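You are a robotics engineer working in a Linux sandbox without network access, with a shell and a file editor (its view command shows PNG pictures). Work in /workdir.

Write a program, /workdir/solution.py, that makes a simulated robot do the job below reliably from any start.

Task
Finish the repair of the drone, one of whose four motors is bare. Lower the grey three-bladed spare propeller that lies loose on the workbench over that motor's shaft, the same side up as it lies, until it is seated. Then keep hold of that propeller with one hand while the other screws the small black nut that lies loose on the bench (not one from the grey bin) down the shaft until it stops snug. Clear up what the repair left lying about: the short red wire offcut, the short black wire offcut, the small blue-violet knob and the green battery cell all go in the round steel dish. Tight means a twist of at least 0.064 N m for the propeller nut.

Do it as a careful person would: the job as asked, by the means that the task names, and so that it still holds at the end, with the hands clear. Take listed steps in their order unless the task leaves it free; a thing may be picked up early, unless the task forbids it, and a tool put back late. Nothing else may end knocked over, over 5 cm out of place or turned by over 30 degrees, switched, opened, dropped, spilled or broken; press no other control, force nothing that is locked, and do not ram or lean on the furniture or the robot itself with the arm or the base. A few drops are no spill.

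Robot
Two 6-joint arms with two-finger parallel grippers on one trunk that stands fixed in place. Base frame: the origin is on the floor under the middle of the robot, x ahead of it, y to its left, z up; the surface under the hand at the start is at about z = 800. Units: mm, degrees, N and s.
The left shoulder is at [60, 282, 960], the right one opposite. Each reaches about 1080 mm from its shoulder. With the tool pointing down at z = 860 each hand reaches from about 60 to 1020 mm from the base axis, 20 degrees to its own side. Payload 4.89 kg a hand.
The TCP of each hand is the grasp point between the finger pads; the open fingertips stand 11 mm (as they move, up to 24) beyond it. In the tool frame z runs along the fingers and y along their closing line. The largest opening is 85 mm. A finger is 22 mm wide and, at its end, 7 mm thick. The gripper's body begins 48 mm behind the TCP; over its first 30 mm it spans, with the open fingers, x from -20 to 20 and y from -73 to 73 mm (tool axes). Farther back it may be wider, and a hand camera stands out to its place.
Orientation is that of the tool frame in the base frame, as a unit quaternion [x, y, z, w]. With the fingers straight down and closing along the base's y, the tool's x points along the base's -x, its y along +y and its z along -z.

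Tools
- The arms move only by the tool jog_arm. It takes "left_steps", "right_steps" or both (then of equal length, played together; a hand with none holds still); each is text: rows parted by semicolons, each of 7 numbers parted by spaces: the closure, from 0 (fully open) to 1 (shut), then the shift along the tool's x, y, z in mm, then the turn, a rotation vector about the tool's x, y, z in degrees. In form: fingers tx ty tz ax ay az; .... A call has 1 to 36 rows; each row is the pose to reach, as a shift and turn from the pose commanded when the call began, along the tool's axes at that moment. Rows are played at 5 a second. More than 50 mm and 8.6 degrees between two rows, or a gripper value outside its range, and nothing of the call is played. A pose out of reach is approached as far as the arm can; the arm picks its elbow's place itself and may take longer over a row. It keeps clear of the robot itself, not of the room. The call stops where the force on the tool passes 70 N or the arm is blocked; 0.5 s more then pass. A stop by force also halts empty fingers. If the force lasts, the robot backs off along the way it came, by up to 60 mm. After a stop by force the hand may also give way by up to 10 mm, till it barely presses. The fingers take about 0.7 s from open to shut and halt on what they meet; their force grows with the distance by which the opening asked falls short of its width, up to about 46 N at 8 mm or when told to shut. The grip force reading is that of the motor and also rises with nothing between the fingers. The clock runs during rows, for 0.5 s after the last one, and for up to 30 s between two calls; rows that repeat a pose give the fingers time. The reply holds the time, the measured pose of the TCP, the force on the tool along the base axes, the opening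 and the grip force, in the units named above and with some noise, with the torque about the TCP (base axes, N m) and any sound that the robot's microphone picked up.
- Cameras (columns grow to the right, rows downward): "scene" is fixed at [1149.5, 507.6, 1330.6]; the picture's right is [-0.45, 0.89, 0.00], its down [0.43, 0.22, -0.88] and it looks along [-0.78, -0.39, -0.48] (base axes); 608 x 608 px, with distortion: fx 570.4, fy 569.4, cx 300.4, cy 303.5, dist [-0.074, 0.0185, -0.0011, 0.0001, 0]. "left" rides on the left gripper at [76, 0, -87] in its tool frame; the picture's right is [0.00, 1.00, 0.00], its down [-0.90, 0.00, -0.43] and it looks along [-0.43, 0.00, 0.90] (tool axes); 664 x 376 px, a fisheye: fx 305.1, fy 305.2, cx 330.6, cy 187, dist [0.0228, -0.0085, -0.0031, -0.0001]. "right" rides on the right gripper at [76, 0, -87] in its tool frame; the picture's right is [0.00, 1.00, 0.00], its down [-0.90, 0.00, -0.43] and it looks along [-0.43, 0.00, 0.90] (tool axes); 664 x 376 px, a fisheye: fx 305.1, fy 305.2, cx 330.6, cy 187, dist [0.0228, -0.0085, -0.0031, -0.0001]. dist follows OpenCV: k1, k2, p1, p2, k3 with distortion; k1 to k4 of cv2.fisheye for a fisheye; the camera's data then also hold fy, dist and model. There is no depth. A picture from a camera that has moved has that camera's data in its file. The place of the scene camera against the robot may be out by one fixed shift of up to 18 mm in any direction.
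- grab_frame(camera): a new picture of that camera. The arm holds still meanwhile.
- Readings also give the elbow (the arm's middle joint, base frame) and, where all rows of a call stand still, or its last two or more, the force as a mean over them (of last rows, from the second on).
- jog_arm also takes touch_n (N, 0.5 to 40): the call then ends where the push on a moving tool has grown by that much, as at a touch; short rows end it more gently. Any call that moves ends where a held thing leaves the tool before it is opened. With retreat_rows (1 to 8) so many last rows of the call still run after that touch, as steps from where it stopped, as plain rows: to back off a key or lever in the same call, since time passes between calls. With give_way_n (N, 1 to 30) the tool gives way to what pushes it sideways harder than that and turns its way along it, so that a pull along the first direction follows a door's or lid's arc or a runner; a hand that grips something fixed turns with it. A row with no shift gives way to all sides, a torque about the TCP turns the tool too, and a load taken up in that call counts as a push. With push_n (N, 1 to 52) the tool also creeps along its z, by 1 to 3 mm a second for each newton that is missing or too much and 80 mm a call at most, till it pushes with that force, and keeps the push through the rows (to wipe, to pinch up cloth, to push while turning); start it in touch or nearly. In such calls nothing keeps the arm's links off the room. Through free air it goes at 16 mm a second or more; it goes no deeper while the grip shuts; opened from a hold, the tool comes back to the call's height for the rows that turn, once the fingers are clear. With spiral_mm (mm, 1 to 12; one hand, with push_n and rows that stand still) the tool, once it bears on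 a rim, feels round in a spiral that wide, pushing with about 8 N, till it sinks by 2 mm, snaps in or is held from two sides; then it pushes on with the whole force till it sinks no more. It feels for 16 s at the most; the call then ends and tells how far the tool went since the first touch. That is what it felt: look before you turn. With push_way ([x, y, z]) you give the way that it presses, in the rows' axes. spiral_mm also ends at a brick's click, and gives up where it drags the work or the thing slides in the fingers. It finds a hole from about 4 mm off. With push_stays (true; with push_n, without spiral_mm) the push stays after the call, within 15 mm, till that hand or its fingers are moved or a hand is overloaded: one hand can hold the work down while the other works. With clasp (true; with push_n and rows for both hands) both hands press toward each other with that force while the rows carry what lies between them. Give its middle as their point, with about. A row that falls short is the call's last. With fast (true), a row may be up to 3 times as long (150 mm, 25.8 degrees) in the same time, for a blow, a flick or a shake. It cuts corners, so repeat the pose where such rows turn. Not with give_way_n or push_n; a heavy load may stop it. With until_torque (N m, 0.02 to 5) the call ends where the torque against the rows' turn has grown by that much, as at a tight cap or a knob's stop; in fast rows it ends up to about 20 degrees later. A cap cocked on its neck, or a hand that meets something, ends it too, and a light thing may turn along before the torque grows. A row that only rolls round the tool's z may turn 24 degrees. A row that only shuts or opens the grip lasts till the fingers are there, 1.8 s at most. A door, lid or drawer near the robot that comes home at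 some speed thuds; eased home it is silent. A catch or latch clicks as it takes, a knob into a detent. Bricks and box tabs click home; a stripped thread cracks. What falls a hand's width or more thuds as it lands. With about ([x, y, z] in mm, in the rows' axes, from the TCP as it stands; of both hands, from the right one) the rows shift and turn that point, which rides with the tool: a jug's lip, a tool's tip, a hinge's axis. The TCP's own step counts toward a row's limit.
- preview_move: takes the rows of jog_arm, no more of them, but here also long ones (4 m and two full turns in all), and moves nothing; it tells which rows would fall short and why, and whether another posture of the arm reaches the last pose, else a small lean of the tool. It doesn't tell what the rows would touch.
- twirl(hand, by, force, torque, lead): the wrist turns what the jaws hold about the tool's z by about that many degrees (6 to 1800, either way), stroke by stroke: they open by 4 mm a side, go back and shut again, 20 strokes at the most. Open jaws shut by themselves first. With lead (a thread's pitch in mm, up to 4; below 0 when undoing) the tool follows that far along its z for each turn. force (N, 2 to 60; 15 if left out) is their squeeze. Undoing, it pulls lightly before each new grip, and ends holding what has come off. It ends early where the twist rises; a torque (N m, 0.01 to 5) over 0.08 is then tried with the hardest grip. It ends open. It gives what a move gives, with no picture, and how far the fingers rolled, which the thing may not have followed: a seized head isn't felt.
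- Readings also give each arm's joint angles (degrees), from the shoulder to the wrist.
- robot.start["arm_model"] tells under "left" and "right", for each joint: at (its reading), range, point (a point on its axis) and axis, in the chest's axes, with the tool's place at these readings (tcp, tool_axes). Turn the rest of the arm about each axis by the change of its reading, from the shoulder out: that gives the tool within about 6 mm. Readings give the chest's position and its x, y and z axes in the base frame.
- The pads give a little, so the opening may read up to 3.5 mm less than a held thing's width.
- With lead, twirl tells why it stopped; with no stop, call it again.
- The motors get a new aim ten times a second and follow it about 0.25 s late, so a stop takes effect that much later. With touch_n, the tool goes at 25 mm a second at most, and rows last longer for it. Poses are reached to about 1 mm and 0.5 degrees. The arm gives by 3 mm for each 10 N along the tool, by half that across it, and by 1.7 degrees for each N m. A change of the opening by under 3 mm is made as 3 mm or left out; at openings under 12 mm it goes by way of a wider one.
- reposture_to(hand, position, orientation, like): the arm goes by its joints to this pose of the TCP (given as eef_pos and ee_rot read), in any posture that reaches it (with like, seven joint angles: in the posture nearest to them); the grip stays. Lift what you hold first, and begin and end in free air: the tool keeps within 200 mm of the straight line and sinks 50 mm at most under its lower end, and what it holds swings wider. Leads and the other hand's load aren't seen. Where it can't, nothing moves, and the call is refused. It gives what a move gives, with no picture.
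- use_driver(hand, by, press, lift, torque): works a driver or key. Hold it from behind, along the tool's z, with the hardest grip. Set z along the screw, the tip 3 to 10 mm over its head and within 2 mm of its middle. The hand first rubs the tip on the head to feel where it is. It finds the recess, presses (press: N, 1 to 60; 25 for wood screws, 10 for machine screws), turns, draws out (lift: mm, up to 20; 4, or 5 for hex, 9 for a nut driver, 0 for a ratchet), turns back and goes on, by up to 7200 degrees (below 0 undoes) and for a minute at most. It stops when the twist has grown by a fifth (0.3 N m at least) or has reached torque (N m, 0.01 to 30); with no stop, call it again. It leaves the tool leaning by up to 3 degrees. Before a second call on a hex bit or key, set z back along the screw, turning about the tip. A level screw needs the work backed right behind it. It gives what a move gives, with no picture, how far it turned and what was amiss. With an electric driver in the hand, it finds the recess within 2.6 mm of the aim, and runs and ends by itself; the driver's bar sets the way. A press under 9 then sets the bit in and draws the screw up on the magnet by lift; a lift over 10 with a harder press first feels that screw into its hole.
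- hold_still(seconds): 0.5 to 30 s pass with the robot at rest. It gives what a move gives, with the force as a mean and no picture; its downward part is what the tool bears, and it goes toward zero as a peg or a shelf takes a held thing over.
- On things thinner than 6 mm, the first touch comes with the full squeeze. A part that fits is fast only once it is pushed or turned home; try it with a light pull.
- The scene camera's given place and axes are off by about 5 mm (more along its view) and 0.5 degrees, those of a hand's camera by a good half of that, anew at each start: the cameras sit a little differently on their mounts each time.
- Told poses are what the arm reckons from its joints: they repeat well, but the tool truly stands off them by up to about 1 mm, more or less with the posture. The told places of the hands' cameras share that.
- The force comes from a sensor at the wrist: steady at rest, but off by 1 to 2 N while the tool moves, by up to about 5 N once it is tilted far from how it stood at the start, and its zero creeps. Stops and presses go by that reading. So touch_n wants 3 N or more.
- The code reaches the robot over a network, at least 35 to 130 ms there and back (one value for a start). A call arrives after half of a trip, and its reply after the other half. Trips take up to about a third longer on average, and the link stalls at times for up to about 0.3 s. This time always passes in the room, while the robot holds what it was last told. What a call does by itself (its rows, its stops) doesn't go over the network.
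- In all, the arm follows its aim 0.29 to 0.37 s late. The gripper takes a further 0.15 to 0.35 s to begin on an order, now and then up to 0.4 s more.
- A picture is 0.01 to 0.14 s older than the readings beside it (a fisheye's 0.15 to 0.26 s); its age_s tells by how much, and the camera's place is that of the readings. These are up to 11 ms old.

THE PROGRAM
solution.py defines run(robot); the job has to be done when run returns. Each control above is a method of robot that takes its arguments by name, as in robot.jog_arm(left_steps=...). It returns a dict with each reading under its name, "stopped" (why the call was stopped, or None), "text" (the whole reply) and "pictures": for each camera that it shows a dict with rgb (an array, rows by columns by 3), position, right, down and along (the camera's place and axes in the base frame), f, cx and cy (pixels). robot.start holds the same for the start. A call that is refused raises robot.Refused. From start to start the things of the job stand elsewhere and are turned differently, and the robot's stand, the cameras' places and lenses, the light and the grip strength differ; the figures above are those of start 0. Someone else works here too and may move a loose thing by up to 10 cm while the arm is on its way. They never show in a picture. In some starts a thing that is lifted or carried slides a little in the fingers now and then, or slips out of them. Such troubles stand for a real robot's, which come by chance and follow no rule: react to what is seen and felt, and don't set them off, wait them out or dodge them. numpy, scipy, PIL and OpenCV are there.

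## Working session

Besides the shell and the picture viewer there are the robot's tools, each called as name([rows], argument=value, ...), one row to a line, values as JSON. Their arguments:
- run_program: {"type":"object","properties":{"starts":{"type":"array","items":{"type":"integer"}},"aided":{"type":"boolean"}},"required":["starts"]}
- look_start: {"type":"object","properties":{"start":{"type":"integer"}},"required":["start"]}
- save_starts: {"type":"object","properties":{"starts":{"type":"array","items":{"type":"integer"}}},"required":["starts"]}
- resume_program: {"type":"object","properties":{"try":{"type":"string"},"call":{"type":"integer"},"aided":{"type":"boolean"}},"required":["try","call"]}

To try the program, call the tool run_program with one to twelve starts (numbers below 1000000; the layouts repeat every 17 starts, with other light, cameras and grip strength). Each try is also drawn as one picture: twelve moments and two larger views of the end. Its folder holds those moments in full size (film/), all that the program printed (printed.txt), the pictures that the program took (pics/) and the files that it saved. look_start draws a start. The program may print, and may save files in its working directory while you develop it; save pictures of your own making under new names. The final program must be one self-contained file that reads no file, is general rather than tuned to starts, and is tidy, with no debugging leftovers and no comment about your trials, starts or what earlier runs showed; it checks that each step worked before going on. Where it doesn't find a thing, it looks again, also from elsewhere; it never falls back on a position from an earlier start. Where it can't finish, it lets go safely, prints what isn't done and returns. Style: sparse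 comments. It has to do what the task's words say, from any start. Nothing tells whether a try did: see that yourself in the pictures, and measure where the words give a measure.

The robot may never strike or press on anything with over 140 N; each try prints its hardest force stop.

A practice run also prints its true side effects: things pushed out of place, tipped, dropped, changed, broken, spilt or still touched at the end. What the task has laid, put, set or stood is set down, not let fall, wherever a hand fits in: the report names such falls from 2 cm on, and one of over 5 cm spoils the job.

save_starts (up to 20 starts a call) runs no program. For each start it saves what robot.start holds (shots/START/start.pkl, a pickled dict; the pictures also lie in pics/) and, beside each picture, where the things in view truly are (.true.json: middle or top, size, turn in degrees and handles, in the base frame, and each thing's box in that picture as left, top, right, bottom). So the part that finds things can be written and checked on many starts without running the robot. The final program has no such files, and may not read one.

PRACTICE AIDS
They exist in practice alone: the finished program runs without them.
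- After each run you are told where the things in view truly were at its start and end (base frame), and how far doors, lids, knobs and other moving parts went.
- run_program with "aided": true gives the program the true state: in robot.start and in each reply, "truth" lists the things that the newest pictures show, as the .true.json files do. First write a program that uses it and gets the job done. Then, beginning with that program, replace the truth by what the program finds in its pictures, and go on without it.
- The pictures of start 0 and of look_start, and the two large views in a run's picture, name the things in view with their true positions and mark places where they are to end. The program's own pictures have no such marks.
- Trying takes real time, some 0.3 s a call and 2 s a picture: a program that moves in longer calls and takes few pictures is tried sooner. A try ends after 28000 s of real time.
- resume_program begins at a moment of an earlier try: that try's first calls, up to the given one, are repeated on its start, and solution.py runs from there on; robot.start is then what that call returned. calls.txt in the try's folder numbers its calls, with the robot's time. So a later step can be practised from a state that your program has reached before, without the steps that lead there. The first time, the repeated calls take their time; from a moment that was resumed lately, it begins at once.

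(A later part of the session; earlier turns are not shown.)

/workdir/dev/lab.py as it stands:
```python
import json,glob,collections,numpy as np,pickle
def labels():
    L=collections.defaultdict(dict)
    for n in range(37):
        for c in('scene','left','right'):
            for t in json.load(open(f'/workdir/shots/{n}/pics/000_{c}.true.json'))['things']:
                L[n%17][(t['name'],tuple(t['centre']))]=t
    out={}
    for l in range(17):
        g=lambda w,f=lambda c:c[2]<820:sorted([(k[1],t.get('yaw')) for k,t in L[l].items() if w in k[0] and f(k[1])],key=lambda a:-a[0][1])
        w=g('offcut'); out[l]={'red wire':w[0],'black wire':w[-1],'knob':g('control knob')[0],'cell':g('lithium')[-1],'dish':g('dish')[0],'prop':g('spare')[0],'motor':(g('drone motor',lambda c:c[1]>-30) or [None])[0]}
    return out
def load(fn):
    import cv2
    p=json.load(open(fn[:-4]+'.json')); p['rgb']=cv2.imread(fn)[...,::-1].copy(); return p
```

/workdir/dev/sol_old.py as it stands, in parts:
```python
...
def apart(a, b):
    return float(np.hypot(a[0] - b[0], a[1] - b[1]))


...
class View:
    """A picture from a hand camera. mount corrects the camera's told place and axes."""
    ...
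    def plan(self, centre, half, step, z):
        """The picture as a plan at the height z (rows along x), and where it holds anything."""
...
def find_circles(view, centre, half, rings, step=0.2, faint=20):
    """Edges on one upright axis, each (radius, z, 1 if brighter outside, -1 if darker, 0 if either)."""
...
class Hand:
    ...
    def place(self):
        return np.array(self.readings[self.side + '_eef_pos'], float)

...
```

```bash
cd /workdir && cat > dev/t5.py <<'E'
import sys,glob,json,numpy as np,cv2
sys.path.insert(0,'/workdir/dev'); 
from lab import load
from sol_old import *
np.set_printoptions(precision=2,suppress=True,linewidth=220)
D=np.array([538.,-263,830])
vs=[]
for fn in sorted(glob.glob('runs/016_start1/pics/*_right.png')):
    p=load(fn); 
    if apart(p['position'],D)<135: vs.append((fn,View(p,np.zeros(6)))); print(fn,p['position'])
ims=[]
for fn,v in vs[:8]:
    ims.append(v.plan(D,80,0.5,830)[0])
while len(ims)<8: ims.append(ims[0]*0)
cv2.imwrite('v/dish8.png',np.vstack([np.hstack(ims[:4]),np.hstack(ims[4:])])[...,::-1])
for fn,v in vs[:5]:
    print(fn)
    for z,rs in((830,(62,63,64,65,66)),(814,(50,52,53,54,55,56)),(808,(52,53,54,55,56)),(802,(52,54,55,56,57,58))):
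        print(z,[ (r,*np.round(f.place[:2]-D[:2],1),round(f.score,2)) for r in rs for f in [find_circles(v,D,10,[(r,z,0)],1.0,5)]])
E
python3 dev/t5.py | sed 's/np.float64//g' | cut -c1-230
```

```text
runs/016_start1/pics/000_right.png [451.1, -188.6, 1163.5]
runs/016_start1/pics/010_right.png [633.4, -171.0, 1135.6]
runs/016_start1/pics/260_right.png [462.4, -272.4, 1046.1]
runs/016_start1/pics/262_right.png [603.7, -370.9, 1047.1]
runs/016_start1/pics/265_right.png [596.5, -161.5, 1046.6]
runs/016_start1/pics/290_right.png [462.3, -269.5, 1046.6]
runs/016_start1/pics/292_right.png [579.2, -330.7, 1047.3]
runs/016_start1/pics/314_right.png [462.0, -268.8, 1046.5]
runs/016_start1/pics/337_right.png [462.0, -268.0, 1046.3]
runs/016_start1/pics/339_right.png [578.3, -331.1, 1046.9]
runs/016_start1/pics/359_right.png [462.3, -269.0, 1046.8]
runs/016_start1/pics/361_right.png [579.9, -330.7, 1046.2]
runs/016_start1/pics/364_right.png [631.3, -230.5, 1047.7]
runs/016_start1/pics/368_right.png [630.5, -224.0, 1136.0]
runs/016_start1/pics/373_right.png [462.7, -269.8, 1047.0]
runs/016_start1/pics/375_right.png [578.8, -331.1, 1047.6]
runs/016_start1/pics/377_right.png [631.1, -229.7, 1046.8]
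runs/016_start1/pics/379_right.png [627.1, -162.2, 1046.9]
runs/016_start1/pics/381_right.png [631.8, -223.2, 1137.1]
runs/016_start1/pics/386_right.png [462.5, -270.7, 1047.6]
runs/016_start1/pics/388_right.png [578.2, -330.7, 1047.3]
runs/016_start1/pics/390_right.png [631.2, -230.0, 1046.7]
runs/016_start1/pics/395_right.png [630.9, -222.4, 1137.3]
runs/016_start1/pics/417_right.png [513.9, -189.5, 1051.7]
runs/016_start1/pics/423_right.png [462.2, -269.0, 1046.7]
runs/016_start1/pics/442_right.png [562.3, -190.1, 1052.2]
runs/016_start1/pics/448_right.png [462.4, -269.3, 1046.7]
runs/016_start1/pics/000_right.png
830 [(62, (2.1), (-4.0), 0.44), (63, (0.7), (-4.0), 0.46), (64, (-0.1), (-4.2), 0.46), (65, (-0.9), (-4.4), 0.42), (66, (-7.9), (-5.4), 0.39)]
814 [(50, (-5.3), (-4.2), 0.3), (52, (-1.6), (-2.3), 0.4), (53, (-1.3), (-2.2), 0.46), (54, (-1.1), (-3.0), 0.49), (55, (-1.0), (-3.5), 0.47), (56, (-3.7), (-3.4), 0.41)]
808 [(52, (3.7), (-3.7), 0.35), (53, (0.1), (-3.5), 0.4), (54, (0.2), (-3.5), 0.46), (55, (0.4), (-4.4), 0.49), (56, (0.4), (-4.8), 0.47)]
802 [(52, (6.2), (-5.3), 0.31), (54, (1.5), (-4.8), 0.41), (55, (1.7), (-5.0), 0.47), (56, (1.9), (-5.8), 0.49), (57, (1.8), (-6.2), 0.47), (58, (-1.3), (-6.0), 0.41)]
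runs/016_start1/pics/010_right.png
830 [(62, (1.0), (-3.5), 0.16), (63, (-0.1), (-3.1), 0.16), (64, (-1.2), (-2.7), 0.15), (65, (-2.0), (-2.2), 0.15), (66, (-3.1), (-1.8), 0.15)]
814 [(50, (11.0), (-11.0), 0.15), (52, (10.0), (-9.7), 0.18), (53, (9.0), (-9.6), 0.18), (54, (8.0), (-9.5), 0.18), (55, (7.0), (-9.4), 0.18), (56, (5.9), (-9.3), 0.18)]
808 [(52, (9.6), (-11.0), 0.18), (53, (8.6), (-11.0), 0.18), (54, (7.5), (-11.0), 0.18), (55, (6.5), (-11.0), 0.18), (56, (5.4), (-11.0), 0.18)]
802 [(52, (9.1), (-11.0), 0.17), (54, (7.0), (-11.0), 0.17), (55, (5.9), (-11.0), 0.17), (56, (4.9), (-11.0), 0.17), (57, (3.8), (-11.0), 0.17), (58, (2.8), (-11.0), 0.17)]
runs/016_start1/pics/260_right.png
830 [(62, (0.0), (-6.7), 0.47), (63, (0.7), (-4.2), 0.51), (64, (-0.2), (-4.3), 0.53), (65, (-1.0), (-4.4), 0.51), (66, (-2.7), (-5.4), 0.46)]
814 [(50, (-1.7), (0.3), 0.28), (52, (0.9), (-2.5), 0.41), (53, (-0.2), (-3.3), 0.44), (54, (-1.3), (-4.1), 0.48), (55, (-2.2), (-4.4), 0.48), (56, (-3.7), (-4.2), 0.46)]
808 [(52, (4.0), (-2.1), 0.32), (53, (3.3), (-2.2), 0.39), (54, (2.1), (-2.8), 0.43), (55, (0.8), (-3.9), 0.47), (56, (0.2), (-4.3), 0.49)]
802 [(52, (2.3), (1.6), 0.27), (54, (5.6), (-2.1), 0.37), (55, (4.7), (-2.2), 0.42), (56, (2.9), (-3.5), 0.45), (57, (2.4), (-4.1), 0.49), (58, (1.5), (-4.3), 0.48)]
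runs/016_start1/pics/262_right.png
830 [(62, (4.8), (-1.8), 0.53), (63, (2.3), (-2.2), 0.53), (64, (2.0), (-2.7), 0.54), (65, (2.0), (-3.1), 0.48), (66, (1.4), (-5.9), 0.41)]
814 [(50, (3.9), (-6.7), 0.35), (52, (2.7), (-4.1), 0.44), (53, (2.2), (-2.9), 0.45), (54, (2.1), (-2.2), 0.46), (55, (1.2), (-8.0), 0.46), (56, (0.9), (-8.2), 0.46)]
808 [(52, (1.5), (-2.6), 0.38), (53, (1.0), (-1.5), 0.42), (54, (0.9), (-0.8), 0.45), (55, (0.5), (0.5), 0.46), (56, (-0.3), (-4.6), 0.45)]
802 [(52, (3.2), (-0.5), 0.32), (54, (-0.6), (0.9), 0.41), (55, (-0.5), (1.5), 0.44), (56, (-1.1), (2.9), 0.46), (57, (-1.1), (3.3), 0.46), (58, (-2.2), (-2.9), 0.45)]
runs/016_start1/pics/265_right.png
830 [(62, (2.3), (-1.0), 0.48), (63, (-0.2), (-0.6), 0.5), (64, (-0.6), (-0.3), 0.54), (65, (-0.6), (-0.2), 0.51), (66, (1.1), (1.7), 0.42)]
814 [(50, (1.1), (-2.4), 0.35), (52, (2.1), (6.9), 0.38), (53, (1.5), (6.6), 0.41), (54, (1.0), (6.2), 0.44), (55, (0.7), (4.7), 0.44), (56, (0.6), (4.3), 0.44)]
808 [(52, (-0.5), (-4.5), 0.36), (53, (0.8), (4.6), 0.36), (54, (0.6), (4.2), 0.4), (55, (-0.2), (3.9), 0.43), (56, (-0.6), (2.9), 0.44)]
802 [(52, (-1.9), (-8.3), 0.34), (54, (-2.0), (-6.6), 0.36), (55, (-0.5), (1.9), 0.39), (56, (-1.3), (1.6), 0.42), (57, (-1.9), (1.2), 0.43), (58, (-2.3), (-0.5), 0.44)][ WARN:0@1.512] global loadsave.cpp:1063 imwrite_ Unsupported depth image for selected encoder is fallbacked to CV_8U.
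```

View /workdir/v/dish8.png

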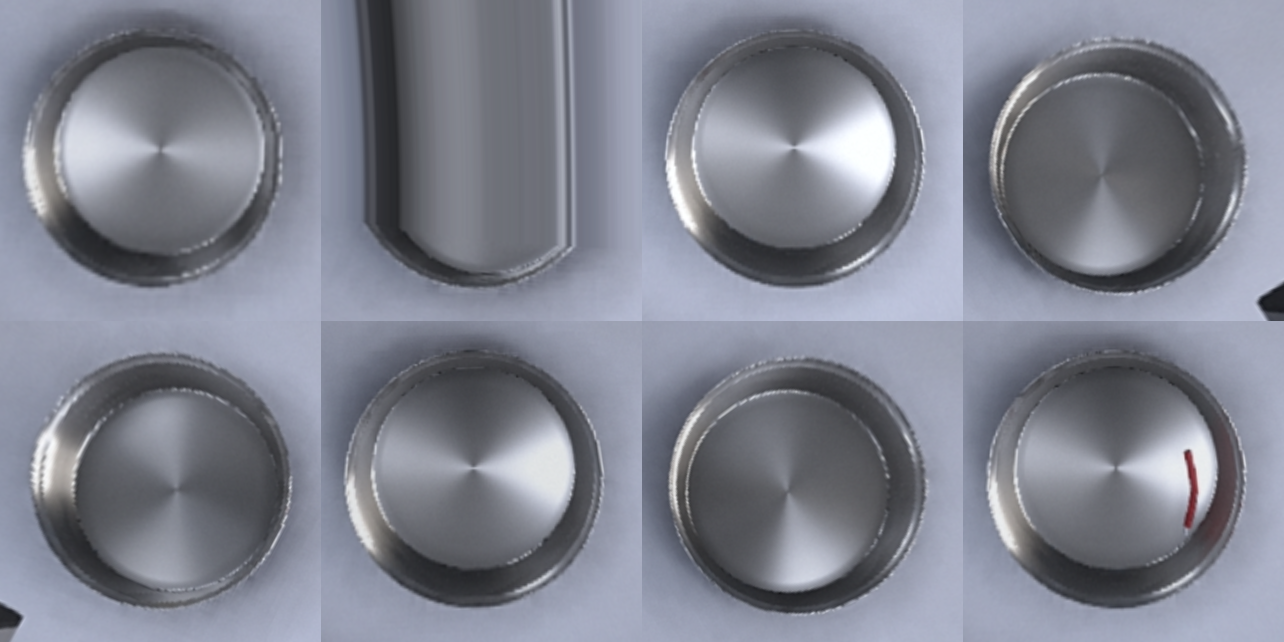

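```bash
cd /workdir && cat dev/e14.py; grep -h -v "^\[[0-9]* [0-9]*s\]  " runs/018_start5/printed.txt | cut -c1-200 | tail -22; grep "^\[[0-9]* [0-9]*s\]   " runs/016_start1/printed.txt | cut -c1-190 | tail -32
```

```text
def run(robot):
    t0 = _t.time(); job = Job(robot); h = job.right
    def wire(P=None):
        w = [q for q in robot.grab_frame(camera='right')['truth'] if 'offcut' in q['name']]
        return max(w, key=lambda q: q['centre'][1]) if P is None else min(w, key=lambda q: apart(q['centre'], P))
    h.travel(np.array([470., 0, 1030]), pointing_down())
    w = wire()
    for lean, shift in ((0, 17), (15, 12), (30, 12), (0, 13), (30, 0), (0, 0)):
        P = np.array(w['centre']); yaw = wrap(w['yaw'], 180); R = pointing_down(yaw, lean); h.width = 20
        aim = at_height(P, 800) + shift * heading(yaw)
        if lean: aim += 11 * R[:, 0] + 4 * heading(yaw)
        p = aim - 24.6 * R[:, 2]
        h.go(p + 25 * UP, R, pace=25); h.go(p + 3.5 * UP, R, pace=8); h.reach(p - 4 * UP, R, pace=1, touch_n=4)
        z0 = h.place[2] - p[2]; h.width = 0; h.nudge(0); p = h.place; o = [h.opening]
        h.reach(p + 40 * UP, R, pace=8); o.append(h.opening)
        for k in range(2):
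            h.reach(p + [0, -60, 40], pointing_down(yaw + 40, lean), pace=30); h.reach(p + 40 * UP, R, pace=30); o.append(h.opening)
        h.use(robot.hold_still, seconds=6); o.append(h.opening); w = wire(P)
        print((lean, shift), 'touch', round(z0, 1), 'op', o, 'dz', round(w['centre'][2] - h.place[2] + p[2] - 802.3, 1), 'tilt', w['tilt'], 'clock', h.readings['clock'])
        h.go(p + 1.5 * UP, R, pace=6); h.open(20); h.go(h.place + 60 * UP, pointing_down(yaw)); w = wire(P)
    print('real', _t.time() - t0, 'start', t0 % 10000)
(0, 17) touch 0.0 op [4.4, 4.4, 4.4, 4.4, 4.4] dz -0.3 tilt 4 clock 27.7
(15, 12) touch -0.1 op [4.4, 4.4, 4.4, 4.4, 4.4] dz 0.0 tilt 1 clock 56.3
(30, 12) touch 0.1 op [4.4, 4.4, 4.4, 4.4, 4.4] dz 0.1 tilt 14 clock 85.6
(0, 13) touch 0.2 op [4.4, 4.4, 4.4, 4.4, 4.4] dz -0.1 tilt 1 clock 113.9
(30, 0) touch -0.1 op [4.4, 4.4, 4.4, 4.4, 4.4] dz 0.3 tilt 6 clock 143.0
(0, 0) touch 0.2 op [6.4, 6.4, 6.4, 6.4, 6.4] dz -0.3 tilt 1 clock 172.0
real 362.0035545825958 start 2526.9551589488983
[285 783s]   r  [705.0, -152.7, 832.3] F [0.0, 1.9, 0.5] op 21.5
[286 785s]   r  [706.2, -152.7, 832.4] F [0.2, 1.3, 0.5] op 21.5
[287 786s]   r  [704.9, -153.9, 831.3] F [0.2, 2.0, 0.7] op 21.5
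[288 788s]   r  [705.1, -152.9, 832.3] F [-0.2, 1.9, 0.8] op 21.5
[289 790s]   r {'touch_n': 6} [705.8, -153.9, 827.3] F [0.0, 1.6, 0.9] op 21.5
[290 792s]   r  [706.3, -154.1, 829.8] F [-0.2, 1.6, 5.4] op 0.0
[291 794s]   r  [706.3, -154.1, 830.0] F [0.1, 1.4, 0.6] op 14.0
[305 826s]   r  [708.6, -181.4, 879.5] F [0.1, 1.8, 1.0] op 21.5
[307 830s]   r {'touch_n': 8} [707.4, -156.4, 837.3] F [0.0, 1.4, 0.9] op 21.5
[308 831s]   r  [708.5, -152.2, 831.9] F [0.2, 1.2, 0.9] op 21.5
[309 833s]   r {'touch_n': 6} [708.1, -152.0, 827.8] F [0.3, 1.9, 0.9] op 21.5
[310 835s]   r  [708.1, -152.0, 827.8] F [0.4, 2.1, 0.7] op 3.5
[311 836s]   r  [708.7, -169.2, 858.0] F [-0.1, 2.5, 0.7] op 3.5
[312 839s]   r  [707.2, -222.2, 952.5] F [-0.2, 2.2, 0.1] op 0.0 heard: thud stopped in row 9 (right hand): the held thing left the tool; the commanded pose is now the measured one
[361 930s]   r  [600.4, -69.8, 888.4] F [1.3, 0.4, 1.4] op 35.5
[363 933s]   r {'touch_n': 8} [600.5, -69.8, 837.2] F [0.5, 0.9, 1.7] op 35.5
[364 935s]   r  [600.7, -69.4, 831.6] F [1.0, 0.0, 0.9] op 35.5
[365 936s]   r {'touch_n': 6} [600.2, -70.0, 828.5] F [1.3, 0.4, 0.5] op 35.5
[366 938s]   r  [600.2, -70.0, 828.5] F [1.2, 0.8, 0.7] op 19.2
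[367 940s]   r  [600.0, -69.3, 862.3] F [0.5, 1.0, 0.4] op 19.2
[371 952s]   r {'touch_n': 7} [513.8, -264.7, 867.9] F [0.5, 0.4, 1.2] op 19.2
[372 954s]   r {'touch_n': 7} [513.1, -265.2, 842.3] F [0.7, 0.7, 1.7] op 19.2 stopped in row 7 (right hand): the force on the tool changed by as much as was asked; the commanded pose now li
[373 955s]   r  [513.1, -265.2, 842.2] F [0.6, 0.8, 1.3] op 28.0
[385 982s]   r  [495.1, -19.5, 887.6] F [0.7, 1.2, 1.0] op 32.8
[387 986s]   r {'touch_n': 8} [494.2, -19.3, 838.4] F [0.8, 0.5, 0.9] op 32.8
[388 987s]   r  [494.7, -19.7, 831.4] F [0.6, 0.9, 0.7] op 32.8
[389 989s]   r {'touch_n': 6} [494.4, -19.4, 827.4] F [0.6, 0.2, 0.8] op 32.8
[390 991s]   r  [494.3, -19.4, 827.5] F [0.9, 0.1, 1.0] op 18.0
[391 992s]   r  [494.0, -20.4, 862.7] F [0.1, 0.3, -0.1] op 18.0
[395 1003s]   r {'touch_n': 7} [562.3, -265.0, 866.6] F [0.2, 0.6, 0.4] op 18.0
[396 1005s]   r {'touch_n': 7} [562.8, -265.0, 841.4] F [0.2, 0.2, 1.1] op 18.0 stopped in row 7 (right hand): the force on the tool changed by as much as was asked; the commanded pose now l
[397 1007s]   r  [562.8, -264.9, 841.4] F [-0.1, -0.2, 0.9] op 26.5
```

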